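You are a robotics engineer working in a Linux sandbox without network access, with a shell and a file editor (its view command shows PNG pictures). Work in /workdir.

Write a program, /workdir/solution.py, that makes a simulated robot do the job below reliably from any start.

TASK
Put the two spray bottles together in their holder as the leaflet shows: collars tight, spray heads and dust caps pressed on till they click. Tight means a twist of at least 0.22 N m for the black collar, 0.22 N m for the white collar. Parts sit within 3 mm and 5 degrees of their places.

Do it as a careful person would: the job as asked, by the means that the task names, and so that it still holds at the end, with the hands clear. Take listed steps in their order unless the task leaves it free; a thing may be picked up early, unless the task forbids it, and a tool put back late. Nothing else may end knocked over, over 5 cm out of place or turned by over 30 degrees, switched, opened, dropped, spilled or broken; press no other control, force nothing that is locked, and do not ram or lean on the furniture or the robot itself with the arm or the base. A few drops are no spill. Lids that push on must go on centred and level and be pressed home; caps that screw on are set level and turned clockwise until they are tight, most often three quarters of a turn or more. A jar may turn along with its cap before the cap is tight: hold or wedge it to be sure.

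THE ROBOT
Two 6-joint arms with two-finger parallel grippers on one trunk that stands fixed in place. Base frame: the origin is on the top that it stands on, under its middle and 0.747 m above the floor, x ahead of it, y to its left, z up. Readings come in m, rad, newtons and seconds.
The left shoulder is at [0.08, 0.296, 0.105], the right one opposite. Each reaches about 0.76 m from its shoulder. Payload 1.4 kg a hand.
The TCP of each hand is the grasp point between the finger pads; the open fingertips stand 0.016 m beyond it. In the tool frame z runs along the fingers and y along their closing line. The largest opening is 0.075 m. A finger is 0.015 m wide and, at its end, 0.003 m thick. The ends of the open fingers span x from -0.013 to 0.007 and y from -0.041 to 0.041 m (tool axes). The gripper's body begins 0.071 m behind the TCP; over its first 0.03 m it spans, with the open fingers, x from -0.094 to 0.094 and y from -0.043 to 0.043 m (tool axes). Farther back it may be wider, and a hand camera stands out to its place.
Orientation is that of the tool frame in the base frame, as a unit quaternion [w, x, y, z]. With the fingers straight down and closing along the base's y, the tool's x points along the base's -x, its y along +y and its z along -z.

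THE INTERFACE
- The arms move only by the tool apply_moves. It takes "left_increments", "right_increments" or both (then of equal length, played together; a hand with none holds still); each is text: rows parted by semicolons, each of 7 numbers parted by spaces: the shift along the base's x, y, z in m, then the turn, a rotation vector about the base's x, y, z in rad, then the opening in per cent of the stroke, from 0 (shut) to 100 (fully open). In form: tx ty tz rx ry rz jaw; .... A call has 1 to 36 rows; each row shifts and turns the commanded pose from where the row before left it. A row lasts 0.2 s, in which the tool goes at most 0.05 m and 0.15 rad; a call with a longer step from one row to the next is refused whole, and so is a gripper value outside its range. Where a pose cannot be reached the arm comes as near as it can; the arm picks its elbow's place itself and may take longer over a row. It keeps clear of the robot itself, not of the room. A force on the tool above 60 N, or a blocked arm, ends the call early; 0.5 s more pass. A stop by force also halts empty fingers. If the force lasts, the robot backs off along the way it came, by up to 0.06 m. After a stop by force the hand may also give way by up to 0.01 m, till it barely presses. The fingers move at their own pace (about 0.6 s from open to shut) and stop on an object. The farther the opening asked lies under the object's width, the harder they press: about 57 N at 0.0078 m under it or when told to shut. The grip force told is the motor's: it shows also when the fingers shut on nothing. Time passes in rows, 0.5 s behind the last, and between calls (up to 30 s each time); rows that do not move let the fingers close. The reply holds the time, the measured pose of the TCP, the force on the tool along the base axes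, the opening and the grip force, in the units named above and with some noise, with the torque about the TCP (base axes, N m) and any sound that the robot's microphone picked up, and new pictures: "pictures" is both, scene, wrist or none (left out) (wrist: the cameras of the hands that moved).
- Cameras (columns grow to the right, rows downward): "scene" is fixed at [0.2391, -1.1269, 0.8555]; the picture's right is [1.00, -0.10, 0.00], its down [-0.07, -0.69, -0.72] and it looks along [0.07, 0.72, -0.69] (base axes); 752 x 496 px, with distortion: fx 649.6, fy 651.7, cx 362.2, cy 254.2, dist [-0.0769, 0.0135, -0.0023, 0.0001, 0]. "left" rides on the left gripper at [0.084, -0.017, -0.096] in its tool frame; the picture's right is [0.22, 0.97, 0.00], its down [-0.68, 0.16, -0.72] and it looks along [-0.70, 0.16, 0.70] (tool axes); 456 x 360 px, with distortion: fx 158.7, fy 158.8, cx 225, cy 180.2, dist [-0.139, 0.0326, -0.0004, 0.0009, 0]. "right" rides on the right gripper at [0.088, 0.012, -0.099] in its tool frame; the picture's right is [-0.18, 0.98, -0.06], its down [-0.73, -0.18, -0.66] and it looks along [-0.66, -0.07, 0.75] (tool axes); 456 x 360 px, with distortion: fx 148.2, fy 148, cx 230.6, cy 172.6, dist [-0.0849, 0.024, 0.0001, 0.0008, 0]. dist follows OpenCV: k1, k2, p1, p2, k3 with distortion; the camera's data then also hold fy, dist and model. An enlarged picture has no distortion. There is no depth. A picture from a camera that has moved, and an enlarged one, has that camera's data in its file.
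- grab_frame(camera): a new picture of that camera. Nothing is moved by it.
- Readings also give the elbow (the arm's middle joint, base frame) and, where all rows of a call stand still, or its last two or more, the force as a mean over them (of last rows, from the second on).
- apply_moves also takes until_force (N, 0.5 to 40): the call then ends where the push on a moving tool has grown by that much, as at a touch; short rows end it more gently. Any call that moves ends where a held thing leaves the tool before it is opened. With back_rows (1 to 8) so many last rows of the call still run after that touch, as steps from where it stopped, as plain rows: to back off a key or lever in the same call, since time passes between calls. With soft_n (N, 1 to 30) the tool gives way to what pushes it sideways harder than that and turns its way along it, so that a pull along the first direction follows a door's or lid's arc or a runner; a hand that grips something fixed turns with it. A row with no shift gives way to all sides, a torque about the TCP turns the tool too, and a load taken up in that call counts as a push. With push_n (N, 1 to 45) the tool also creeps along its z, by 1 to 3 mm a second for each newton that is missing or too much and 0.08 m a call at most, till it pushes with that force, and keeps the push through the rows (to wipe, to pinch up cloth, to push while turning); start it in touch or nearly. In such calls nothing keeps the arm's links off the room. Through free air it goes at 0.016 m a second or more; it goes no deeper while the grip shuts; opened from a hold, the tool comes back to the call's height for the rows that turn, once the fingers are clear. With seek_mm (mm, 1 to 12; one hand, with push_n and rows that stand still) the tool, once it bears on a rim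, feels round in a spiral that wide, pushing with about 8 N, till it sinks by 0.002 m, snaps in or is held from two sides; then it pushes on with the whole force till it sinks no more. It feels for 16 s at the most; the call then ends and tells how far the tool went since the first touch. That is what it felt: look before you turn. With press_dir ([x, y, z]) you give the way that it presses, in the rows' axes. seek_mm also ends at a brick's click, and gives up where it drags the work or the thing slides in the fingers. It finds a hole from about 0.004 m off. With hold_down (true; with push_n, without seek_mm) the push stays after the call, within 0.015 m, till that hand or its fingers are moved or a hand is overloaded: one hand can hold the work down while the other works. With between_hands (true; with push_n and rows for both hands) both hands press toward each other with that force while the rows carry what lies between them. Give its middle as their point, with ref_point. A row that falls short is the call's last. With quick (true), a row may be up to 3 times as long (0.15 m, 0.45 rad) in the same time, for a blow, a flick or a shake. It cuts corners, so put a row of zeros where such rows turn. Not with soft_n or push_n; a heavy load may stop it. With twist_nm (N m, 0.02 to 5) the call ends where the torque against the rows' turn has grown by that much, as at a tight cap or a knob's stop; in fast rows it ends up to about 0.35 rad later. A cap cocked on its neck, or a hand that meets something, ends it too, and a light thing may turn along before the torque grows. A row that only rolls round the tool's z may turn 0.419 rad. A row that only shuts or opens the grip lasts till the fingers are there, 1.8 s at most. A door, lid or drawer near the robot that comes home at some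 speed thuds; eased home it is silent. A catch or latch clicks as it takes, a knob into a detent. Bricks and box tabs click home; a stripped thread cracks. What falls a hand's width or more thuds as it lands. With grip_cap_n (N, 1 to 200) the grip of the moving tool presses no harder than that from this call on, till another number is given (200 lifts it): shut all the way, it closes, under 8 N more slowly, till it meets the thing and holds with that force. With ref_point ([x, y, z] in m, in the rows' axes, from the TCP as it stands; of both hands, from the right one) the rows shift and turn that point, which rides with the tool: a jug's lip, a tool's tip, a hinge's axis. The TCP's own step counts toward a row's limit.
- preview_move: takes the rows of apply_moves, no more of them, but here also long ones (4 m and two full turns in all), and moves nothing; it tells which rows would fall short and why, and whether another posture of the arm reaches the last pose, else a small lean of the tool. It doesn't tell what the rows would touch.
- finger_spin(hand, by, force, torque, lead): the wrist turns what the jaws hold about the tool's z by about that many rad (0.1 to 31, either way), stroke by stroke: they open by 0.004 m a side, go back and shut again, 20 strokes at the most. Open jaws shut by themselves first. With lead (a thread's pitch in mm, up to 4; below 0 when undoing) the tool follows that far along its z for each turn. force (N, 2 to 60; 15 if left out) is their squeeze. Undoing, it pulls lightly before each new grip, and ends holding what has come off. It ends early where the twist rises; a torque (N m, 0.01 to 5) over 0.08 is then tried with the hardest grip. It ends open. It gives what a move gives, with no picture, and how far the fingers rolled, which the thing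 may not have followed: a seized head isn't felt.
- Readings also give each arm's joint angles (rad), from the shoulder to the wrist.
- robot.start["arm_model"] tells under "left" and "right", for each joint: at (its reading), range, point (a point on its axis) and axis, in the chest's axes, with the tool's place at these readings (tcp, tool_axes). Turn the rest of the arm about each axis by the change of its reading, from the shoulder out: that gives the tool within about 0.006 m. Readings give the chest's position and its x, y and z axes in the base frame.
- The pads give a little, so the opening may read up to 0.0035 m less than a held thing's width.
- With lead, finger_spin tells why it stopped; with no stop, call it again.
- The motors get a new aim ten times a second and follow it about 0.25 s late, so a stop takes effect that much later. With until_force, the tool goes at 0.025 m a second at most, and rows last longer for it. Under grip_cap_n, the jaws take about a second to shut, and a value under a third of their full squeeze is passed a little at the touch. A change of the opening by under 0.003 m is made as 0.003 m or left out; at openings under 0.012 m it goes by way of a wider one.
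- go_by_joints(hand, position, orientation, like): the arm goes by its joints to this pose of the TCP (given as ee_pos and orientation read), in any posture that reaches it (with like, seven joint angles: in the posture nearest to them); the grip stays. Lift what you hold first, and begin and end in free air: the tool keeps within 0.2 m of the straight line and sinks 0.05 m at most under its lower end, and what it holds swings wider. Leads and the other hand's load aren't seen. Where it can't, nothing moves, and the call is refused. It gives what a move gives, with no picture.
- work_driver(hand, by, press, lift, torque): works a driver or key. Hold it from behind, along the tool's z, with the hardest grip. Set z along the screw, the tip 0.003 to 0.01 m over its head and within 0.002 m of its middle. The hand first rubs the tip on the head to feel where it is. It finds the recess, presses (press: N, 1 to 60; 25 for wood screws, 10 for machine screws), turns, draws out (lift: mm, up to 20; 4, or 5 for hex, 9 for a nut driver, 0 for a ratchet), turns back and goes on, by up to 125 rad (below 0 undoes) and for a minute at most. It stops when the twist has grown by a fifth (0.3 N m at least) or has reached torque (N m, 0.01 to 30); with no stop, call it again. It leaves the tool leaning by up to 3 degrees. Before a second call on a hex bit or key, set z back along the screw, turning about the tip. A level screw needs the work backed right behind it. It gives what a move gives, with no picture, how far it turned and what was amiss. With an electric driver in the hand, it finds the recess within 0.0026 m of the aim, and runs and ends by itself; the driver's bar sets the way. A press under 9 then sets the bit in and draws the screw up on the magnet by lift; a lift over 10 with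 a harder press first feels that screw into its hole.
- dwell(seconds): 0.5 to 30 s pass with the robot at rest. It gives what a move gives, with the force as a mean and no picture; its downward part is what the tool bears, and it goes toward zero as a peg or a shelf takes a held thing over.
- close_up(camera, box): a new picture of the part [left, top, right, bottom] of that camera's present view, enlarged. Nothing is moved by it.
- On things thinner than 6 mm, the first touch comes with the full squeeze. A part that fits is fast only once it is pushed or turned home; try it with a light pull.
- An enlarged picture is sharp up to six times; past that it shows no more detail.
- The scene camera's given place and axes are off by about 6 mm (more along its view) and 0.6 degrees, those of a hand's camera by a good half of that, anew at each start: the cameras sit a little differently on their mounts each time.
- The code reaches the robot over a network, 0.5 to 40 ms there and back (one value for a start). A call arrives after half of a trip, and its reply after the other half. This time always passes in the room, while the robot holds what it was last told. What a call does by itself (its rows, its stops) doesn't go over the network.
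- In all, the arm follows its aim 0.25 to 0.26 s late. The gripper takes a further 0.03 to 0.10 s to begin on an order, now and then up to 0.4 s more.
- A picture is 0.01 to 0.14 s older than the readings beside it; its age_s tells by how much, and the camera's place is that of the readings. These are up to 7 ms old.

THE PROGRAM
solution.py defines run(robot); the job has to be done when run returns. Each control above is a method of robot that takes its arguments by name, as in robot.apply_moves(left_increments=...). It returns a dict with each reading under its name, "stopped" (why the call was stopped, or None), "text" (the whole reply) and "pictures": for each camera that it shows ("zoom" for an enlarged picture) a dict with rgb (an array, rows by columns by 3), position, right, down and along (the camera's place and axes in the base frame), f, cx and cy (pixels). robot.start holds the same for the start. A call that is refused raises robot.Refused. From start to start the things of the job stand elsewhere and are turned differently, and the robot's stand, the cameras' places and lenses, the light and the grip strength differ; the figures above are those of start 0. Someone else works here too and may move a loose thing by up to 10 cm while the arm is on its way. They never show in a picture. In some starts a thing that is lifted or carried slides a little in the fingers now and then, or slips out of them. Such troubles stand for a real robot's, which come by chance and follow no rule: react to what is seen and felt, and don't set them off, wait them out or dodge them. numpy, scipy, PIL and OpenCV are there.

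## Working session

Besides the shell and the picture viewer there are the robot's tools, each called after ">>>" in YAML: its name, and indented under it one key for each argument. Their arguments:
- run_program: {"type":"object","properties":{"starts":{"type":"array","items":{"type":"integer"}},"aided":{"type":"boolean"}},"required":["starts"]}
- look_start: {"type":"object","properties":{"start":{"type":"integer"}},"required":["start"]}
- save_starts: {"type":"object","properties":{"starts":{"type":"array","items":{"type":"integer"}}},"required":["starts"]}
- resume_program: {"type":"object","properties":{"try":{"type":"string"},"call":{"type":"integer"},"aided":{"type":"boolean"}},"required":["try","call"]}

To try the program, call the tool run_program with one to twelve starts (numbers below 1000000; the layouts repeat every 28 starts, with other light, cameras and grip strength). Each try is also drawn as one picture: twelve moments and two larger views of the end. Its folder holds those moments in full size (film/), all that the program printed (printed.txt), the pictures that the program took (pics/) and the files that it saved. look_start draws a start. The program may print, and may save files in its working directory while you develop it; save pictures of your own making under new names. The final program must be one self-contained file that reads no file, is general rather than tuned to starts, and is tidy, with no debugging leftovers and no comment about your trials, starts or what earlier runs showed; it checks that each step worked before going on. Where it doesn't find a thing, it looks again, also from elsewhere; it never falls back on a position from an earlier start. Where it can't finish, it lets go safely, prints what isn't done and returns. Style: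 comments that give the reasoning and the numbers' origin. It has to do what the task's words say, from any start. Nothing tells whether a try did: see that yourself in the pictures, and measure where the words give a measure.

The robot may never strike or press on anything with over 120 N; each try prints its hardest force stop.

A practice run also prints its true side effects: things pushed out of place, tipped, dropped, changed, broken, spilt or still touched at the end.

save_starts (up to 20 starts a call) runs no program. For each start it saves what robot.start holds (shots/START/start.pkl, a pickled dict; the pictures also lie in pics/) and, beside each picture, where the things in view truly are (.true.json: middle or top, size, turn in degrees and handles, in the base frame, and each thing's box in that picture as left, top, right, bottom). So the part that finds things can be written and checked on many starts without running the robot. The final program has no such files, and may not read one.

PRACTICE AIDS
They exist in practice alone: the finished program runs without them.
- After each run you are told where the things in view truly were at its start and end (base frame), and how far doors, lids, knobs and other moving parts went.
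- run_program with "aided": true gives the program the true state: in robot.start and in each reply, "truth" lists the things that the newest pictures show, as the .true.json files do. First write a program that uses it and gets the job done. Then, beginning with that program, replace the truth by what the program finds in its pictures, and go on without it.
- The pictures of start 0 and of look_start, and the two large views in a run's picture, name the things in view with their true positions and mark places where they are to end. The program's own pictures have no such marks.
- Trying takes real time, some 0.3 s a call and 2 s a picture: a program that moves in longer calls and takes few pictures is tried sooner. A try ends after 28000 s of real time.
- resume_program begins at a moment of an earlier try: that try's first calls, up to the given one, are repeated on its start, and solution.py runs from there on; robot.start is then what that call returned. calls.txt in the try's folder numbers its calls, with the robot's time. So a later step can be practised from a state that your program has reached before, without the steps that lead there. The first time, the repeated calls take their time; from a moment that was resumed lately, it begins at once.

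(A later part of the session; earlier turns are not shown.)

```bash
cd /workdir && cat src/70_*.py src/80_*.py
```

```text
# ---------------------------------------------------------------------------------------------
# Keeping clear. The arm is a set of spheres (x, y, z, radius in mm), sized from pictures of it.
# ---------------------------------------------------------------------------------------------

FINGER_BALLS = np.array([(6, 1, 14.5, 1.5), (-5, 1, 14.5, 1.5), (5, 2, 3, 2.5), (-13, 2, 3, 2.5), (4, 4, -12, 4),
                         (-10, 4, -12, 4), (-25, 4, -12, 4), (1, 8, -29, 7), (-17, 8, -29, 7), (-35, 8, -29, 7),
                         (-2, 12, -45, 10), (-25, 12, -45, 10), (-48, 12, -45, 10), (-3, 20, -62, 14),
                         (-32, 20, -62, 14), (-62, 18, -62, 14), (-90, 18, -64, 13)]) * MM
FINGERTIPS = [side * len(FINGER_BALLS) + ball for side in (0, 1) for ball in range(4)]
BODY_BALLS = np.array([(x, y, -85, 17) for x in (-5, -45, -85) for y in (-33, 0, 33)] + [(-85, 0, -108, 18)]
                      + [(-44, 0, z, 33) for z in (-115, -150, -185)]) * MM
WRIST_BALLS = np.array([(55, 0, -74, 42), (40, 0, -35, 38), (0, 0, 0, 48)]) * MM
FOREARM_BALLS = np.array([(0, 0, 0, 55), (50, 0, 50, 48), (100, 0, 60, 38), (150, 0, 60, 38), (200, 0, 60, 38)]) * MM
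UPPER_ARM_BALLS = np.array([(0, 0, 130, 40), (0, 0, 170, 40), (0, 0, 210, 40)]) * MM
MAST_BALLS = np.array([(-140 * s, 0, 110 + 410 * s, 26) for s in np.linspace(0, 1, 16)]
                      + [(-140, 0, 560, 28), (-115, 0, 640, 75)]) * MM
GRIPPER_BODY = hull(box_corners((-0.1, 0.012), (-0.075, 0.075), (-0.2, -0.045)))
GRIPPER_SHADE = hull(box_corners((-0.1, 0.018), (-0.065, 0.065), (-0.2, 0.02)))    # with the open fingers and a border
CEILING = 0.68       # a shelf hangs over the table a little above the mast's head
ELBOW_BACK = -1.25   # rad; how far the shoulder may lean back, for work right at the arm's foot


class Room:
    """What the arms must keep clear of."""

    def __init__(self):
        mast = Turned(1, [(0, 0, 0), (50, 0, 0), (50, 100, 0), (0, 100, 0)], [(50, 0, 45), (40, 45, 100)], 9)
        self.things, self.arms = [Thing("mast", mast, np.eye(4))], []
        self.unseen = 0.3    # things not yet found may stand this high; the leaflet is the tallest
        self.inside, self.walls = np.zeros((0, 2)), None

    def widen(self, centres, radius=0.0):
        """Take discs as lying inside the room. Walls are straight, so none cuts their convex hull."""
        rims = np.reshape(centres, (-1, 1, 3)) + np.reshape(radius, (-1, 1, 1)) * heading(np.arange(12) * math.pi / 6)
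        outline = ConvexHull(np.vstack([self.inside, rims.reshape(-1, 3)[:, :2]]))
        self.inside, self.walls = outline.points[outline.vertices], outline.equations

    def placed(self, but=()):
        return [thing for thing in self.things if thing.pose is not None and thing not in but]

    def gaps(self, points, ignore=()):
        """Distance of points (a list of them) from the things and arms, counted up to 0.15 m."""
        gap = np.full(len(points), 0.15)
        groups = [group for arm in self.arms if arm not in ignore for group in zip(*arm.balls(arm.joints, arm.opening)[1:])]
        for centres, radii in groups + [(MAST_BALLS[:, :3], MAST_BALLS[:, 3])]:
            middle = centres.mean(0)
            near = np.flatnonzero(cdist(points, [middle])[:, 0] < gap + (norm(centres - middle) + radii).max())
            gap[near] = np.minimum(gap[near], (cdist(points[near], centres) - radii).min(1))
        for thing in self.placed(ignore):
            size = norm(thing.shape.corners - thing.shape.middle).max()
            near = np.flatnonzero(cdist(points, [thing.middle])[:, 0] < gap + size)
            gap[near] = np.minimum(gap[near], thing.shape.distance(carry(inverse(thing.pose), points[near])))
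        return gap

    def locate(self, picture, eye, own=None):
        """Note in a picture where it was taken from, and what the arms hide in it."""
        balls = MAST_BALLS
        for arm in self.arms:
            _, centres, radii = arm.balls(arm.joints, arm.opening)
            skip = 2 * (arm is own)
            balls = np.vstack([balls, np.column_stack([np.vstack(centres[skip:]), np.concatenate(radii[skip:])])])
        balls = np.column_stack([carry(inverse(eye), balls[:, :3]), balls[:, 3]])
        picture.eye, picture.balls = eye, balls[norm(balls[:, :3]) > 1.3 * balls[:, 3]]    # the mast's head may be the eye
        return picture

    def in_sight(self, thing, point, eyes):
        """From which of the camera poses nothing else stands before this point of the thing."""
        return ~hidden(eyes[:, :3, 3], point, [moved_hull(h, other.pose) for other in self.placed([thing]) for h in other.shape.hulls])

    def blockers(self, picture, but=(), grow=-0.5 * MM):
        to_camera = inverse(picture.eye)
        return [moved_hull(h, to_camera @ thing.pose, grow) for thing in self.placed(but) for h in thing.shape.hulls]


class Arm(Hand):
    """A hand that knows the room round it."""

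    def __init__(self, robot, side, room):
        super().__init__(robot, side)
        self.room, self.random = room, np.random.default_rng(0)
        foot = Thing(side + " foot", Blocks(1, [(80, 206, 0, 22, 0), (72, 72, 22, 145, 0)], [], 50), upright(self.links.foot))
        _, centres, radii = self.balls(self.joints, self.opening)
        room.widen(np.vstack(centres), np.concatenate(radii))
        room.widen(carry(foot.pose, foot.shape.corners))
        room.things.append(foot)
        room.arms.append(self)

    def masks(self):
        return [moved_hull(h, inverse(self.calibration.mount), 0.5 * MM) for h in Fingers(self.opening).hulls + [GRIPPER_BODY]]

    def framed(self, picture):
        calibration = self.calibration
        # The camera's axes are told to a digit more than the tool's quaternion.
        fine = self.links.joints(pose((picture.told @ inverse(calibration.told_mount))[:3, :3], self.read[:3, 3]))
        if np.abs(fine - self.q).max() < 0.02:
            self.q = fine
        picture.masks = self.masks()
        return self.room.locate(picture, self.tool @ calibration.mount, self)

    def glance(self):
        return self.framed(Picture(self.robot.grab_frame(camera=self.side)["pictures"][self.side]))

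    def look(self, points):
        """A close-up of points in the table frame, or None if they are out of view."""
        picture = close_up(self.robot, self.side, self.whole, carry(inverse(self.tool @ self.calibration.mount), points))
        return picture and self.framed(picture)

    def tool_balls(self, opening, load):
        fingers = FINGER_BALLS + [0, opening / 2, 0, 0]
        mount = self.calibration.mount
        camera = mount[:3, 3] - 0.013 * mount[:3, 2]
        stalk = [(*(camera + share * (np.array([-0.02, 0, -0.125]) - camera)), 0.01) for share in (0.3, 0.6)]
        return np.vstack([fingers, fingers * [1, -1, 1, 1], BODY_BALLS, [(*camera, 0.02)], stalk, *load])

    def balls(self, q, opening, load=()):
        """For true joint angles: the links' frames, and centres and radii of the spheres, the hand's first."""
        F = [self.calibration.stand @ frame for frame in self.links.frames(q)]
        groups = [(F[5], self.tool_balls(opening, load)), (F[3], WRIST_BALLS), (F[2], FOREARM_BALLS), (F[1], UPPER_ARM_BALLS)]
        return F, [carry(frame, balls[:, :3]) for frame, balls in groups], [balls[:, 3] for _, balls in groups]

    def ball_gaps(self, q, opening, load=(), ignore=()):
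        """For true joint angles: the gap of each sphere."""
        F, centres, radii = self.balls(q, opening, load)
        points, room = np.concatenate(centres, -2), self.room
        gap = room.gaps(points.reshape(-1, 3), [self, *ignore]).reshape(points.shape[:-1])
        gap = np.minimum(gap, points[..., 2] - room.unseen * (norm(points[..., :2] - self.links.foot[:2]) > 0.13))
        gap = np.minimum(gap, CEILING - points[..., 2])
        # The room's known outline is no wall itself, so the usual margin is not kept from it.
        gap = np.minimum(gap, 0.03 - (points[..., :2] @ room.walls[:, :2].T + room.walls[:, 2]).max(-1)) - np.concatenate(radii)
        # The hand against its own shoulder, upper arm and the near half of the forearm. These places
        # are known far better than the room's, so the gaps count threefold.
        own = gap[..., :len(radii[0])]
        for frame, a, b, radius in [(F[1], [0, -0.015, 0], [0, 0.015, 0], 0.046), (F[1], [0, 0, 0.04], [0, 0, UPPER_ARM], 0.04),
                                    (F[2], [0.05, 0, 0.06], [0.18, 0, 0.06], 0.035)]:
            own[:] = np.minimum(own, 3 * (rod_distance(centres[0], carry(frame, [a]), carry(frame, [b])) - radius - radii[0]))
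        return gap

    def slack(self, q):
        """The room that the joints have left at true angles q (rad). A nearly straight elbow leaves none for corrections."""
        posture = np.minimum(q[..., 1] - ELBOW_BACK, 0.4 * (q[..., 2] - 0.44))
        return np.minimum(self.links.slack(self.calibration.reading(q)), np.nan_to_num(posture))

    def route(self, start, goal, opening, load=(), margin=0.025):
        """Waypoints (true joint angles) between which the joints may move evenly, or None."""
        ends, random = np.array([start, goal]), self.random
        end_gaps = self.ball_gaps(ends, opening, load)

        def advance(a, b):
            """How far the arm gets from a towards b, and whether that is all the way."""
            way = np.linspace(a, b, 3 + int(np.abs(b - a).max() / 0.03))
            # Next to either end a sphere may be as close as it is there; the demand grows on the way.
            away = np.abs(way[1:, None] - ends).max(-1)
            needed = np.minimum((end_gaps - MM + 0.03 * away[..., None]).min(1), margin)
            clear = (self.ball_gaps(way[1:], opening, load) > needed).all(-1)
            return (b, True) if clear.all() else (way[int(0.8 * clear.argmin())], False)

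        def search():
            """Grow a tree of ways from each end until they meet."""
            trees = [[[start]], [[goal]]]
            for number in range(400):
                spread = random.uniform(0.1, min(0.3 + 0.01 * number, 1))
                target = (start + random.beta(0.6, 0.6) * (goal - start)
                          + spread * (random.normal(size=6) * [0.7, 0.7, 0.7, 0.7, 0.4, 0.7] - [0, 0.5, 0.3, 0, 0, 0]))
                if self.slack(target) < 0.02:
                    continue
                for tree in trees[::1 if number % 2 else -1]:
                    nearest = min(tree, key=lambda way: norm(way[-1] - target))
                    target, met = advance(nearest[-1], target)
                    tree.append(nearest + [target])
                if met:
                    return trees[0][-1] + trees[1][-1][-2::-1]
            return None

        if advance(start, goal)[1]:
            return [start, goal]
        ways = [way for way in (search(), search(), search()) if way]
        if not ways:
            return None
        way = min(ways, key=lambda way: norm(np.diff(way, axis=0)).sum())
        for _ in range(25):
            i, j = np.sort(random.choice(len(way) - 1, 2, replace=False))
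            a, b = (way[k] + random.uniform() * (way[k + 1] - way[k]) for k in (i, j))
            if advance(a, b)[1]:
                way = way[:i + 1] + [a, b] + way[j + 1:]
        return way

    def timed(self, waypoints, speed):
        """Joint angles row by row: speed (m/s) at the tool at most, eased at both ends."""
        fine = np.vstack([np.linspace(a, b, 40) for a, b in zip(waypoints, waypoints[1:])])
        tools = self.links.tool(fine)
        steps = between(tools[:-1], tools[1:])
        rows = np.max([norm(steps[:, :3]) / (speed * ROW_SECONDS), norm(steps[:, 3:]) / 0.14,
                       np.abs(np.diff(fine, axis=0)).max(1) / 0.16], 0)
        clock = np.concatenate([[0], np.cumsum(rows + 1e-9)])
        pace = np.array([0.3, 0.7] + [1.0] * max(math.ceil(clock[-1] - 2), 0) + [0.7, 0.3])
        return np.column_stack([np.interp(np.cumsum(pace) / pace.sum() * clock[-1], clock, joint) for joint in fine.T])

    def try_travel(self, goals, load=(), speed=0.2):
        """Go to the first of a few goals (true joint angles) to which there is a clear way; False if none."""
        for goal in goals[:3]:
            way = self.route(self.joints, goal, max(self.opening, self.asked_opening), load)
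            if way:
                self.follow(self.timed(way, speed))
                return True
        return False

    def travel(self, goal, load=(), speed=0.2):
        if not (self.slack(goal) > 0 and self.try_travel([goal], load, speed)):
            raise Trouble(f"there is no clear way for the {self.side} arm")

    def rise(self, height):
        """Take the TCP straight up, which needs no map. The tool tips outward as far as the wrist demands."""
        T, tips = self.tool, np.linspace(0, 1.2, 61)
        tipped = rot(np.outer(tips, heading(self.joints[0] - math.pi / 2))) @ T[:3, :3]

        def way_up(aside):
            way = [self.joints]
            for up in np.arange(0.005, max(height - T[2, 3], 0) + 0.03, 0.02):
                q = self.calibration.joints(pose(tipped, T[:3, 3] + aside + UP * up))
                way += list(q[(self.slack(q) > 0.02) & (tips >= up)][:1])
            return way

        def clearance(way):
            _, centres, radii = self.balls(np.array(way[1:]), self.opening)
            return (self.room.gaps(centres[0].reshape(-1, 3), [self]) - np.tile(radii[0], len(way) - 1)).min()

        # The leaflet overhangs, so a hand right behind it steps aside first.
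        way = way_up(0)
        if clearance(way) < 0.015:
            way = max((way_up(0.015 * heading(k * math.pi / 4)) for k in range(8)), key=clearance)
        self.follow(self.timed(way, 0.12))

    def viewpoints(self, target, near, far, margin=0.02):
        """True joint angles from which the camera sees the target beyond the fingertips, and its poses there."""
        bearing = math.atan2(*(target - self.links.foot)[1::-1])
        # Any way that the hand can be turned, with the target anywhere in the picture.
        turns = self.links.tool(self.random.uniform([bearing - 1.4, 0, 0.8, 0.6, 0.6, -2], [bearing + 1.4, 0, 3.3, 0.6, 2.55, 2], (4000, 6)))
        away = self.random.uniform(near, far, len(turns))
        local = self.whole.rays(self.random.uniform(45, self.whole.size - 45, (len(turns), 2))) * away[:, None]
        tools = pose(turns[:, :3, :3], target) @ upright(-carry(self.calibration.mount, local))
        q, eyes = self.calibration.joints(tools), tools @ self.calibration.mount
        good = (eyes[:, 2, 3] - target[2] > 0.5 * away) & (local[:, 2] > 0.57 * away) & (self.slack(q) > 0.05)
        good &= (q[:, 1] > -0.7) & (np.abs(q[:, 4] - math.pi / 2) < 1)
        good = np.flatnonzero(good & ~hidden(local, np.zeros(3), [moved_hull(GRIPPER_SHADE, inverse(self.calibration.mount))]))[:600]
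        good = good[self.ball_gaps(q[good], self.opening).min(-1) > margin]
        return q[good], eyes[good]


# ---------------------------------------------------------------------------------------------
# The survey: the holder, the leaflet and the arms' calibration.
# ---------------------------------------------------------------------------------------------

TALLEST_PART = 0.12    # the pumps in their rack


class Survey:
    def __init__(self, robot):
        self.robot, self.room, self.random = robot, Room(), np.random.default_rng(0)
        self.worker, self.helper = (Arm(robot, side, self.room) for side in ("left", "right"))
        self.scene = Picture(robot.start["pictures"]["scene"])
        self.room.widen(self.scene.eye[:3, 3])
        self.shapes = self.usual_shapes = make_shapes(1.0)
        self.holder, self.leaflet = self.add("holder"), self.add("leaflet")
        self.holder_pictures = []

    def add(self, name):
        self.room.things.append(Thing(name, self.shapes.get(name.split()[-1])))
        return self.room.things[-1]

    def arms_by_distance(self, point):
        return sorted(self.room.arms, key=lambda arm: norm(arm.links.foot - point))

    def scene_look(self, points):
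        picture = close_up(self.robot, "scene", self.scene, carry(inverse(self.scene.eye), points))
        return picture and self.room.locate(picture, picture.told)

    def place_leaflet(self, pictures, least):
        place, scale, evidence = find_leaflet(pictures, self.random)
        trace("leaflet", evidence, place[:2, 3], scale)
        if evidence > least:
            self.leaflet.shape, self.leaflet.pose = Leaflet(scale), place
        elif self.room.unseen > Leaflet.HEIGHT:
            self.leaflet.pose = None

    def view(self, arm, target, near, far):
        """Bring the arm's camera to see the target; False if it cannot get there."""
        q, _ = arm.viewpoints(target, near, far, 0.015)
        return arm.try_travel(sorted(q, key=lambda q: norm(q - arm.joints) + self.random.uniform()))

    def fit_holder(self, picture, guess, turns, reach):
        """The holder, at its usual size, in all six degrees of freedom; None if the picture does not show it."""
        if picture is None:
            return None
        shape, expected = self.usual_shapes["holder"], inverse(picture.eye) @ guess
        blockers = self.room.blockers(picture, [self.holder])
        guesses = [pose(expected[:3, :3] @ about(2, turn), expected[:3, 3] * far) for turn in turns for far in (0.94, 1, 1.06)]
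        fit = best_fit(Fit([(picture, shape, blockers)], lambda x: [nudged(T, x)], [0.03] * 3 + [0.1] * 3, reaches=(14, 10, 7, 4, 2.5))
                       for _, T in likely_places(picture, shape, guesses, blockers, reach, 4))
        trace("holder", fit)
        return fit if fit and fit.score > 0.5 and fit.share > 0.4 else None

    def spot_holder(self, picture, look):
        for spot in wooden_spots(picture, 0.02, [], [0.2, 0], 0.7):
            region = spot + box_corners((-0.1, 0.1), (-0.1, 0.1), (0,))
            fit = self.fit_holder(look(region), upright(spot * [1, 1, 0]), np.arange(18) * math.pi / 18, 0.04)
            if fit:
                T = picture.eye @ fit.poses[0]
                return upright(T[:3, 3] * [1, 1, 0], math.atan2(T[1, 0], T[0, 0]))
        return None

    def find_holder(self):
        """With the scene camera if it can see the holder, else from above with the hand cameras."""
        room = self.room
        self.place_leaflet([room.locate(self.scene, self.scene.told)], 1.2)
        for arm in room.arms:
            arm.rise(room.unseen + 0.04)
        self.scene = room.locate(Picture(self.robot.grab_frame(camera="scene")["pictures"]["scene"]), self.scene.told)
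        self.place_leaflet([self.scene], 1.2)
        self.holder.pose = self.spot_holder(self.scene, self.scene_look)
        targets = [carry(self.leaflet.pose, [0, -0.22, 0])] * 2 if self.leaflet.pose is not None else []
        targets += [arm.links.foot + [ahead, aside, 0] for ahead, aside in ((0.25, 0), (0.2, 0.15), (0.2, -0.15)) for arm in room.arms]
        for target in targets:
            arm = self.arms_by_distance(target)[0]
            if self.holder.pose is None and self.view(arm, target, 0.4, 0.65):
                self.holder.pose = self.spot_holder(arm.glance(), arm.look)
        if self.holder.pose is None:
            raise Trouble("the holder is nowhere to be seen")
        self.worker, self.helper = self.arms_by_distance(self.holder.middle)
        room.widen(self.holder.middle, 0.3)    # the kit and the leaflet lie round the holder

    def sight_holder(self, arm, views, near, far):
        """Measure the arm against the holder from postures as unlike each other as may be."""
        calibration, tried = arm.calibration, [view[0] for view in arm.calibration.hand_views]
        for _ in range(2 * views + 2):
            count = len(calibration.hand_views)
            if count >= views:
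                return
            q, eyes = arm.viewpoints(self.holder.middle, near, far, 0.02 if self.room.unseen else 0.035)
            q = q[self.room.in_sight(self.holder, self.holder.middle, eyes)]
            novelty = norm((q[:, None] - tried) * [1.5, 1.5, 1.5, 1, 1, 0.5]).min(1) if tried else 0
            if not arm.try_travel(q[np.argsort(0.3 * norm(q - arm.joints) - novelty)]):
                continue
            tried.append(arm.q)
            reach = 0.07 if count == 0 else 0.04 if count < 3 else 0.02
            picture = arm.look(surround(self.holder.shape, self.holder.pose, 0.7 * reach))
            fit = self.fit_holder(picture, self.holder.pose, (-1.5 * reach, 0, 1.5 * reach), reach)
            if fit:
                calibration.hand_views.append((arm.q, arm.lag, fit.poses[0], Calibration.weight(fit, 0.2 * MM, 0.001)))
                calibration.solve()
                self.holder_pictures.append((picture, fit.poses[0]))
                if arm is self.worker:
                    self.holder.pose = calibration.holder
        if len(calibration.hand_views) < 0.6 * views:
            raise Trouble(f"the {arm.side} camera does not get to see the holder")

    def sight_fingers(self, arm):
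        """Measure where the camera sits against the fingers, at three openings."""
        views = []
        for opening in (0.02, 0.045, STROKE):
            arm.grip(opening)
            span = opening / 2 + 0.012
            picture = arm.look(carry(arm.tool, box_corners((-0.012, 0.015), (-span, span), (-0.02, 0.02))))
            picture.masks = []
            views.append((picture, Fingers(arm.opening), []))
        fit = best_fit(Fit(views, lambda x: [nudged(T, x)] * 3, [0.006] * 3 + [0.01] * 3, reaches=(14, 10, 6, 4, 2.5))
                       for _, T in likely_places(*views[0][:2], [inverse(arm.calibration.mount)], [], 0.012, 2))
        trace("fingers", fit, between(inverse(arm.calibration.mount), fit.poses[0]) * 1e3)
        if fit.score > 0.4:
            arm.calibration.finger_views.append((fit.poses[0], Calibration.weight(fit, 0.15 * MM, 0.01)))
            arm.calibration.solve()

    def sight_leaflet(self, sightings, target):
        """Add a view of the target to the sightings, and place the leaflet by all of them."""
        arm = self.worker
        if self.view(arm, target if self.leaflet.pose is None else self.leaflet.middle - UP * 0.06, 0.4, 0.65):
            sightings.append((arm.glance(), arm.q, arm.lag))
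        for picture, q, lag in sightings:
            picture.eye = arm.calibration.tool(q, lag) @ arm.calibration.mount
        self.place_leaflet([self.scene] + [picture for picture, _, _ in sightings], 2.2)

    def calibrate_worker(self):
        """First from above the leaflet's height; once the leaflet is measured, also from lower down."""
        arm, room, sightings = self.worker, self.room, []
        arm.calibration = Calibration(arm.links, arm.calibration.told_mount, self.holder.pose)
        self.sight_holder(arm, 3, 0.35, 0.6)
        for x, y in ((0, 0.3), (0, -0.3), (0.3, 0), (-0.3, 0)) * 2:
            if self.leaflet.pose is None or len(sightings) < 2:
                self.sight_leaflet(sightings, carry(self.holder.pose, [x, y, 0.1]))
        if self.leaflet.pose is None:
            raise Trouble("the leaflet is nowhere to be seen")
        room.widen(carry(self.leaflet.pose, self.leaflet.shape.corners))
        ring = self.holder.middle + 0.45 * heading(np.arange(24) * math.pi / 12)
        room.widen(ring[carry(inverse(self.leaflet.pose), ring)[:, 1] < 0])    # the work place, before the leaflet
        room.widen(arm.links.foot - [0.1, 0, 0], 0.22)    # the robot stands at the table's open side
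        room.unseen = TALLEST_PART
        for views in (4, 7, 10):
            self.sight_fingers(arm)
            self.sight_holder(arm, views, 0.18, 0.38)
        self.sight_leaflet(sightings, None)
        self.scale = arm.calibration.scale
        self.shapes = make_shapes(self.scale)
        self.holder.shape = self.shapes["holder"]
        # The other arm takes the holder as measured here, so that both share one table frame.
        self.helper.calibration = Calibration(self.helper.links, self.helper.calibration.told_mount, self.holder.pose,
                                              holder=([0] * 3, [1e-5] * 3), scale=([self.scale], [1e-5]))

    def park(self, arm):
        """Fold an arm up, as far as may be from where the other one works."""
        q = self.random.uniform([-2.4, -0.6, 1.0, 0.3, 1.4, -0.2], [2.4, 0.1, 2.0, 1.45, 1.7, 0.2], (600, 6))
        q = q[(arm.slack(q) > 0.05) & (arm.ball_gaps(q, arm.opening).min(-1) > 0.03) & (arm.links.tool(q)[:, 2, 3] > 0.2)]
        other = next(other for other in self.room.arms if other is not arm)
        centres = np.concatenate(arm.balls(q, arm.opening)[1], -2) * [1, 1, 0]
        apart = np.minimum(rod_distance(centres, other.links.foot, self.holder.middle), 0.25).mean(-1)
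        if not arm.try_travel(q[np.argsort(0.01 * norm(q - arm.joints) - apart)]):
            raise Trouble(f"the {arm.side} arm cannot get out of the way")

    def employ(self, arm):
        """Let this arm be the one that works; the first time, it has to be measured."""
        if arm is self.worker:
            return
        self.park(self.worker)
        if len(arm.calibration.hand_views) < 6:
            for views, far in ((3, 0.55), (6, 0.45), (9, 0.4)):
                self.sight_fingers(arm)
                self.sight_holder(arm, views, 0.45 * far, far)
        self.worker, self.helper = arm, self.worker
```

```bash
cd /workdir && cat src/82_*.py src/84_*.py
```

```text
# ---------------------------------------------------------------------------------------------
# The search for the loose parts.
# ---------------------------------------------------------------------------------------------

# What goes together, and in which order, by the leaflet.
KITS = [("amber bottle", "black pump", "black collar", "black head", "grey cap"),
        ("blue bottle", "white pump", "white collar", "white head", "clear cap")]
SOCKET = 32.7 * MM       # from the holder's middle
RACK_HOLE = 29 * MM      # from the rack's middle
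USUAL_FACES = {"bottle": ["up"], "pump": [], "collar": ["up"], "head": ["up"], "cap": ["side"]}
ALL_FACES = {"bottle": ["up", "side"], "pump": ["side"], "collar": ["up", "down", "side"],
             "head": ["up", "down", "side"], "cap": ["side", "up", "down"]}
LEAST_SCORE = {"bottle": 0.38, "pump": 0.4, "collar": 0.5, "head": 0.5, "cap": 0.4, "rack": 0.55}


class Search(Survey):
    def take_stock(self):
        self.kits = [{name.split()[1]: self.add(name) for name in names} for names in KITS]
        self.rack, self.mistakes, self.on_table = self.add("rack"), [], []
        self.missing = [self.rack] + [part for kit in self.kits for part in kit.values()]
        # The blue label is on the right as one faces the leaflet; that decides if no picture shows the labels.
        end = blue_end(self.holder_pictures) or np.sign(carry(inverse(self.holder.pose), self.leaflet.middle)[1])
        self.sockets = carry(self.holder.pose, np.outer([-end, end], [SOCKET * self.scale, 0, 0]))
        self.search(list(self.missing), self.holder.middle, 0.25, USUAL_FACES)

    def found(self, thing, place):
        for kit in self.kits:
            for part in kit.values():
                if part.pose is not None and norm(part.middle - carry(place, thing.shape.middle)) < 0.008:
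                    self.lose(part)    # two things cannot be in one place; the later sighting counts
        thing.pose = place
        self.missing.remove(thing)
        self.room.widen(thing.middle, 0.06)
        self.on_table.append(thing.middle)
        trace("found", thing.name, thing.middle * 1e3, place[:3, 2], tru(thing.name))

    def lose(self, thing):
        """Strike a thing off the map, with the pumps in it if it is the rack."""
        lost = [part for part in self.room.placed() if part is thing or thing is self.rack and self.in_rack(part)]
        for part in lost:
            part.last_seen, part.pose = part.middle, None
        self.missing += lost

    def in_rack(self, part):
        return part.kind == "pump" and self.rack.pose is not None and norm(part.middle - self.rack.middle) < 0.045

    def identify(self, picture, spot, size, faces):
        """If the close-up of a spot shows one of the missing parts, note it."""
        blockers, readings = self.room.blockers(picture), []
        for kind in sorted({part.kind for part in self.missing} & set(faces)):
            shape = self.shapes[kind]
            for face in faces[kind]:
                reach = 0.012 + 0.3 * size + 0.2 * (shape.top - shape.bottom)
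                fit = fit_resting(picture, shape, resting_poses(shape, spot, face), blockers, reach, 0.003, 2)
                if not fit or fit.score < LEAST_SCORE[kind] or fit.share < 0.75 or abs(fit.x[2]) > 0.008:
                    continue
                number = kit_number(kind, tone(picture, shape, fit.pose, blockers))
                refuted = sum(k == kind and norm(p - fit.pose[:3, 3]) < 0.015 for k, p in self.mistakes) > 1
                if number is not None and not refuted:
                    # A small outline may suit a piece of a larger thing, so length counts as well.
                    readings.append(((fit.score - 0.25) * (len(fit.support) * shape.spacing) ** 0.4, self.kits[number][kind], fit))
        if readings:
            _, part, fit = max(readings, key=lambda reading: reading[0])
            trace("is " + part.name, fit)
            if part in self.missing:
                self.found(part, fit.pose)

    def spot_rack(self, arm, picture):
        shape = self.rack.shape
        for spot in wooden_spots(picture, 0.05, self.room.blockers(picture, grow=0.004), self.holder.middle, 0.55):
            close = arm.look(around(spot, 0.065))
            blockers = self.room.blockers(picture)
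            fit = close and fit_resting(close, shape, upright(spot * [1, 1, 0], np.arange(18) * math.pi / 18), blockers, 0.05, 0.003)
            if fit and fit.score > LEAST_SCORE["rack"] and fit.share > 0.55:
                ratio = tone(close, shape, fit.pose, blockers)
                if ratio is not None and ratio[0] - ratio[2] > 0.25:
                    return self.found(self.rack, fit.pose)

    def spot_pumps(self, arm):
        shape = self.shapes["pump"]
        for end in (-1, 1):
            hole = carry(self.rack.pose, [end * RACK_HOLE * self.scale, 0, self.rack.shape.top])
            if all(norm(thing.pose[:3, 3] - hole) > 0.02 for thing in self.room.placed()):
                close = arm.look(around(hole, 0.03))
                fit = close and fit_resting(close, shape, [upright(hole)], self.room.blockers(close), 0.006)
                trace("pump", fit)
                if fit and fit.score > LEAST_SCORE["pump"] and len(fit.support) > 100:
                    ratio = tone(close, self.shapes["turret"], fit.pose, [], on_table=False)
                    pump = ratio is not None and self.kits[int(ratio.mean() > -0.8)]["pump"]
                    if pump in self.missing:
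                        self.found(pump, fit.pose)

    def examine(self, arm, faces, centre):
        """Look for the missing things from where the arm's camera is."""
        picture = arm.glance()
        if self.rack in self.missing:
            self.spot_rack(arm, picture)
        if self.rack.pose is not None and any(part.kind == "pump" for part in self.missing):
            self.spot_pumps(arm)
        spots = blobs(picture, self.room.blockers(picture, grow=0.002), self.holder.middle, 0.65)
        trace_spots(picture, spots, self.room.blockers(picture, grow=0.002))
        for spot, size in sorted(spots, key=lambda blob: norm(blob[0] - centre) - 5 * blob[1]):
            covered = not picture.sees(carry(inverse(picture.eye), [spot]), self.room.blockers(picture))[0]
            if not covered and any(faces.get(part.kind) for part in self.missing):
                self.identify(arm.look(around(spot, 0.025 + 0.35 * size)), spot, size, faces)
        return picture

    def search(self, wanted, centre, spread, faces):
        """Look over the table, from the centre outward and again from elsewhere, until the wanted things are found."""
        arm, room = self.worker, self.room
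        span = np.arange(-0.75, 0.76, 0.025)
        cells = np.array([[x, y, 0.01] for x in span for y in span if math.hypot(x, y) < 0.75]) + arm.links.foot
        cells = cells[(carry(inverse(self.leaflet.pose), cells)[:, 1] < 0.2) & (cells[:, 0] > -0.12)]    # the table's extent at most
        cells = cells[room.gaps(cells, room.arms) > 0.005]
        chance = 1 / (1 + (norm(cells - centre) / spread) ** 4)

        def in_sight(picture, eye):
            picture.eye, local = eye, carry(inverse(eye), cells)
            return picture.sees(local, room.blockers(picture, grow=0.004)) & (norm(local) < min(0.5, 1.6 * eye[2, 3]))

        arm.whole.masks, room.unseen = arm.masks(), TALLEST_PART
        for number in range(18):
            if not any(thing in self.missing for thing in wanted):
                break
            targets = self.random.choice(cells, 6, p=chance / chance.sum())
            q, eyes = (np.concatenate(c) for c in zip(*[[v[:12] for v in arm.viewpoints(t, 0.24, 0.42)] for t in targets]))
            arm.try_travel(q[np.argsort([-in_sight(arm.whole, eye).astype(float) @ chance for eye in eyes])])
            picture = self.examine(arm, faces if number < 6 else ALL_FACES, centre)
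            colours = np.log(sample(picture.smooth, picture.project(carry(inverse(picture.eye), cells))) + 8)
            chance *= np.where(in_sight(picture, picture.eye), np.where(np.ptp(colours, axis=1) < GREY, 0.35, 0.1), 1)
            trace("scan", number, [thing.name for thing in self.missing])
        room.unseen = 0.0
        lost = [thing.name for thing in wanted if thing in self.missing]
        if lost:
            raise Trouble("not found: " + ", ".join(lost))


# ---------------------------------------------------------------------------------------------
# Choosing grasps. The parts are round, so the tool may stand at any bearing about their axis, but
# its tilt to that axis stays as it was picked. Where no one grasp suits both a part's resting
# place and its seat, the part is set down in between, and the other arm may take it on from there.
# ---------------------------------------------------------------------------------------------

# height: where on its axis a part is held. floor: how low on it the fingertips may come. width: its
# thickness there. squeeze: N. lift: how far above its seat it is clear of what it goes into or over.
Hold = namedtuple("Hold", "height floor width squeeze lift")
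HOLDS = {"bottle": Hold(0.048, 0.030, 0.0436, 35, 0.026), "pump": Hold(0.0098, 0.0028, 0.0118, 20, 0.089),
         "collar": Hold(0.0072, 0.0, 0.0276, 25, 0.032), "head": Hold(0.0083, 0.0, 0.0144, 20, 0.013),
         "cap": Hold(0.019, 0.005, 0.0249, 20, 0.033)}
Grasp = namedtuple("Grasp", "tool width cost")    # tool: its pose in the part's frame
Pick = namedtuple("Pick", "arm grasp turned opening goal")
FINGERTIP = 0.016    # beyond the TCP
BEARINGS = np.arange(0, 360, 10) * DEG
SPINS = upright([0, 0, 0], BEARINGS)
HOP_COST = 1.0       # for each pick
FAR_ARM_COST = 3.0   # for the arm that stands farther from the holder


def grasps_of(part, scale):
    """All grasps of a part, as one Grasp of arrays. Deep ones from straight above, across the axis, cost least."""
    hold, shape, found = HOLDS[part.kind], part.shape, []
    for past, cost in ((0.008, 0), (0.0055, 0.15), (0.0035, 0.6)):    # how far the fingertips reach past the axis
        for tilt in np.arange(-175, 181, 5) * DEG:
            R, height = about(1, -tilt) @ FINGERS_DOWN, hold.height + 0.0022 * math.cos(tilt)
            if height - past * math.cos(tilt) - 0.0065 * abs(math.sin(tilt)) > hold.floor:    # the tips are 13 mm wide
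                found.append((pose(R, UP * height - R[:, 2] * (FINGERTIP - past)), hold.width, cost + 0.5 * abs(tilt)))
        if is_small(part):
            for R in about(0, [math.pi / 2, -math.pi / 2]) @ FINGERS_DOWN:    # end to end, only to shift it
                found.append((pose(R, shape.middle - R[:, 2] * (FINGERTIP - past)), shape.top / scale, cost + 1.5))
    return Grasp(*(np.array(column) for column in zip(*found)))


def lies(place):
    return bool(abs(place[2, 2]) < 0.7)


def is_small(part):
    return part.kind in ("collar", "head", "cap")


def standoff(part):
    """From how far the fingers come at a part, so that they start clear of it."""
    return part.shape.top - HOLDS[part.kind].height + 0.022


def drawn_back(arm, T, distance):
    """Tool poses moved away from the work, half along the fingers and half upward.

    Far out the tool also tips outward a little, since the arm may have no length to spare.
    """
    outward = (T[..., :3, 3] - arm.links.foot) * [1, 1, 0]
    tip = np.cross(unit(outward), UP) * (1.5 * distance * (norm(outward) > 0.3))[..., None]
    return pose(rot(tip) @ T[..., :3, :3], T[..., :3, 3] + distance * unit(UP - T[..., :3, 2]))


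class Grasping(Search):
    def awkwardness(self, arm, part, tools, opening, lift, care):
        """A cost for each tool pose and the way to and from it; infinite where the arm cannot do that.

        lift: how far the tool must be able to go straight up. care: 1 for the full margins.
        """
        # The fingers come from above, and a part on the table leaves no room for one finger much below the other.
        cost = np.where((np.abs(tools[:, 2, 1]) < 0.55) & (tools[:, 2, 2] < 0.05), 8 * tools[:, 2, 1] ** 2, np.inf)
        ignore = [part] + [self.worker] * (arm is not self.worker)    # the worker would make room first
        for station in range(3 if lift else 2):
            left = np.flatnonzero(np.isfinite(cost))
            if not len(left):
                break
            T = tools[left]
            q = arm.calibration.joints([T, drawn_back(arm, T, standoff(part)), shifted(T, UP * lift)][station])
            slack = arm.slack(q)
            cost[left] += np.where(slack > 0.04 * care, np.maximum(0.25 - slack, 0), np.inf)
            left, q = left[slack > 0.04 * care], q[slack > 0.04 * care]
            gaps = arm.ball_gaps(q, opening, ignore=ignore)
            gaps[:, FINGERTIPS] += 0.0025    # they have to come close to what the part rests on
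            strain = 0.04 * np.abs(q[:, 5]) + 0.15 * (q[:, 4] - math.pi / 2) ** 2 + 12 * norm(np.maximum(0.015 - gaps, 0))
            cost[left] += np.where(gaps.min(-1) > 0.004 * care, strain, np.inf)
        return cost

    def options(self, arm, part, grasps, place, play=0.011, lift=0.0, twist=0, care=1.0, spins=SPINS):
        """For each grasp of a part at that place: the least cost, and the place as turned about its axis for it.

        play: by how much the jaws are wider than the part. twist: by how many steps of bearing the tool
        must be able to turn clockwise from there.
        """
        turned = place @ spins
        tools, cost = turned @ grasps.tool[:, None], np.zeros((len(grasps.tool), len(spins)))
        for width in np.unique(grasps.width):
            rows = grasps.width == width
            cost[rows] = self.awkwardness(arm, part, tools[rows].reshape(-1, 4, 4), width + play, lift, care).reshape(-1, len(spins))
        cost = np.mean([np.roll(cost, step, 1) for step in range(twist + 1)], 0)
        return cost.min(1), turned[cost.argmin(1)]

    def ways_to_pick(self, arm, part, grasps):
        """For each grasp: its cost, the part's pose once the jaws have shut, and their play before."""
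        centre, lift = carry(part.pose, UP * HOLDS[part.kind].height), HOLDS[part.kind].lift * self.sunk(part)
        # Where room is short the jaws open less, or meet a small lying part askew: it swivels as they close.
        skews = np.array([0, 0] + [-10, 10, -20, 20] * (lies(part.pose) and is_small(part))) * DEG
        plays = np.append(0.012, 0.006 + 0.02 * np.abs(skews[1:]))
        places = upright(centre, skews) @ shifted(part.pose, -centre)
        costs, turned = (np.array(c) for c in zip(*[self.options(arm, part, grasps, place, play, lift)
                                                    for place, play in zip(places, plays)]))
        costs[1:] += 0.5 + 4 * np.abs(skews[1:, None])
        best = costs.argmin(0)
        return costs.min(0), turned[best, np.arange(len(best))], plays[best]

    def sunk(self, part):
        """Whether a part stands in or over something, so that it has to come off straight up."""
        return not lies(part.pose) and part.pose[2, 2] > 0 and part.pose[2, 3] > 0.005

    def free_places(self, part, count, lean):
        """Poses in which the part could be let go, leaning by up to that much, from which it drops onto a face."""
        # Between things that stand on the table there is table.
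        corners = np.array(self.on_table + [self.holder.middle] + [arm.links.foot for arm in self.room.arms] * 2) * [1, 1, 0]
        spots = self.random.dirichlet(np.full(len(corners), 0.15), 600) @ corners
        gaps = self.room.gaps(spots + UP * 0.005, [part, *self.room.arms])
        spots = spots[np.argsort(-np.minimum(gaps, 0.07), kind="stable")[:count]]
        faces = ALL_FACES[part.kind][:2] + ["side"]
        return [self.random.choice(resting_poses(part.shape, spot, faces[n % 3], self.random.uniform(-0.7, 1) * lean))
                for n, spot in enumerate(spots)]

    def plan(self, part, seat, twist=0):
        """The next pick on a part's way to its seat. Its goal is a place to set it down, or None for the seat.

        Returns None if the fingers cannot get round the part where it is.
        """
        grasps, arms, places = grasps_of(part, self.scale), self.arms_by_distance(self.holder.middle), []
        picks = [self.ways_to_pick(arm, part, grasps) for arm in arms]
        if not np.isfinite([pick[0] for pick in picks]).any():
            return None
        # By place (where it is, its seat, then free places), arm and grasp.
        costs = [[pick[0] for pick in picks],
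                 [self.options(arm, part, grasps, seat, lift=HOLDS[part.kind].lift, twist=twist)[0] for arm in arms]]
        extra = HOP_COST + grasps.cost + [[0], [FAR_ARM_COST]]
        for more, lean, good_enough in ((0, 0, 4), (18, 0, 7), (24, 0, np.inf), (48, 0.4, np.inf)):
            for place in self.free_places(part, more, lean):
                places.append(place)
                costs.append([self.options(arm, part, grasps, place, care=1.2, spins=SPINS[::3])[0] for arm in arms])
            table = np.array(costs)
            hops = np.array([(row + table + extra).min((1, 2)) for row in table])
            onward = np.where(np.arange(len(hops)) == 1, 0, np.inf)
            for _ in range(3):
                onward = np.minimum(onward, (hops + onward).min(1))
            goal = (hops[0] + onward).argmin()
            if (hops[0] + onward)[goal] < good_enough:
                who, how = np.unravel_index((table[0] + table[goal] + extra).argmin(), extra.shape)
                grasp = Grasp(*(column[how] for column in grasps))
                trace("plan " + part.name, arms[who].side, "goal", goal, "tilt %.0f" % (math.atan2(grasp.tool[0, 2], -grasp.tool[2, 2]) / DEG), "w", grasp.width,
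                      "costs", np.array([table[0, who, how], table[goal, who, how], grasp.cost, onward[goal]]), "play", picks[who][2][how])
                return Pick(arms[who], grasp, inverse(part.pose) @ picks[who][1][how], grasp.width + picks[who][2][how],
                            None if goal == 1 else places[goal - 2])
        raise Trouble(f"no grasp takes the {part.name} to its place")
```

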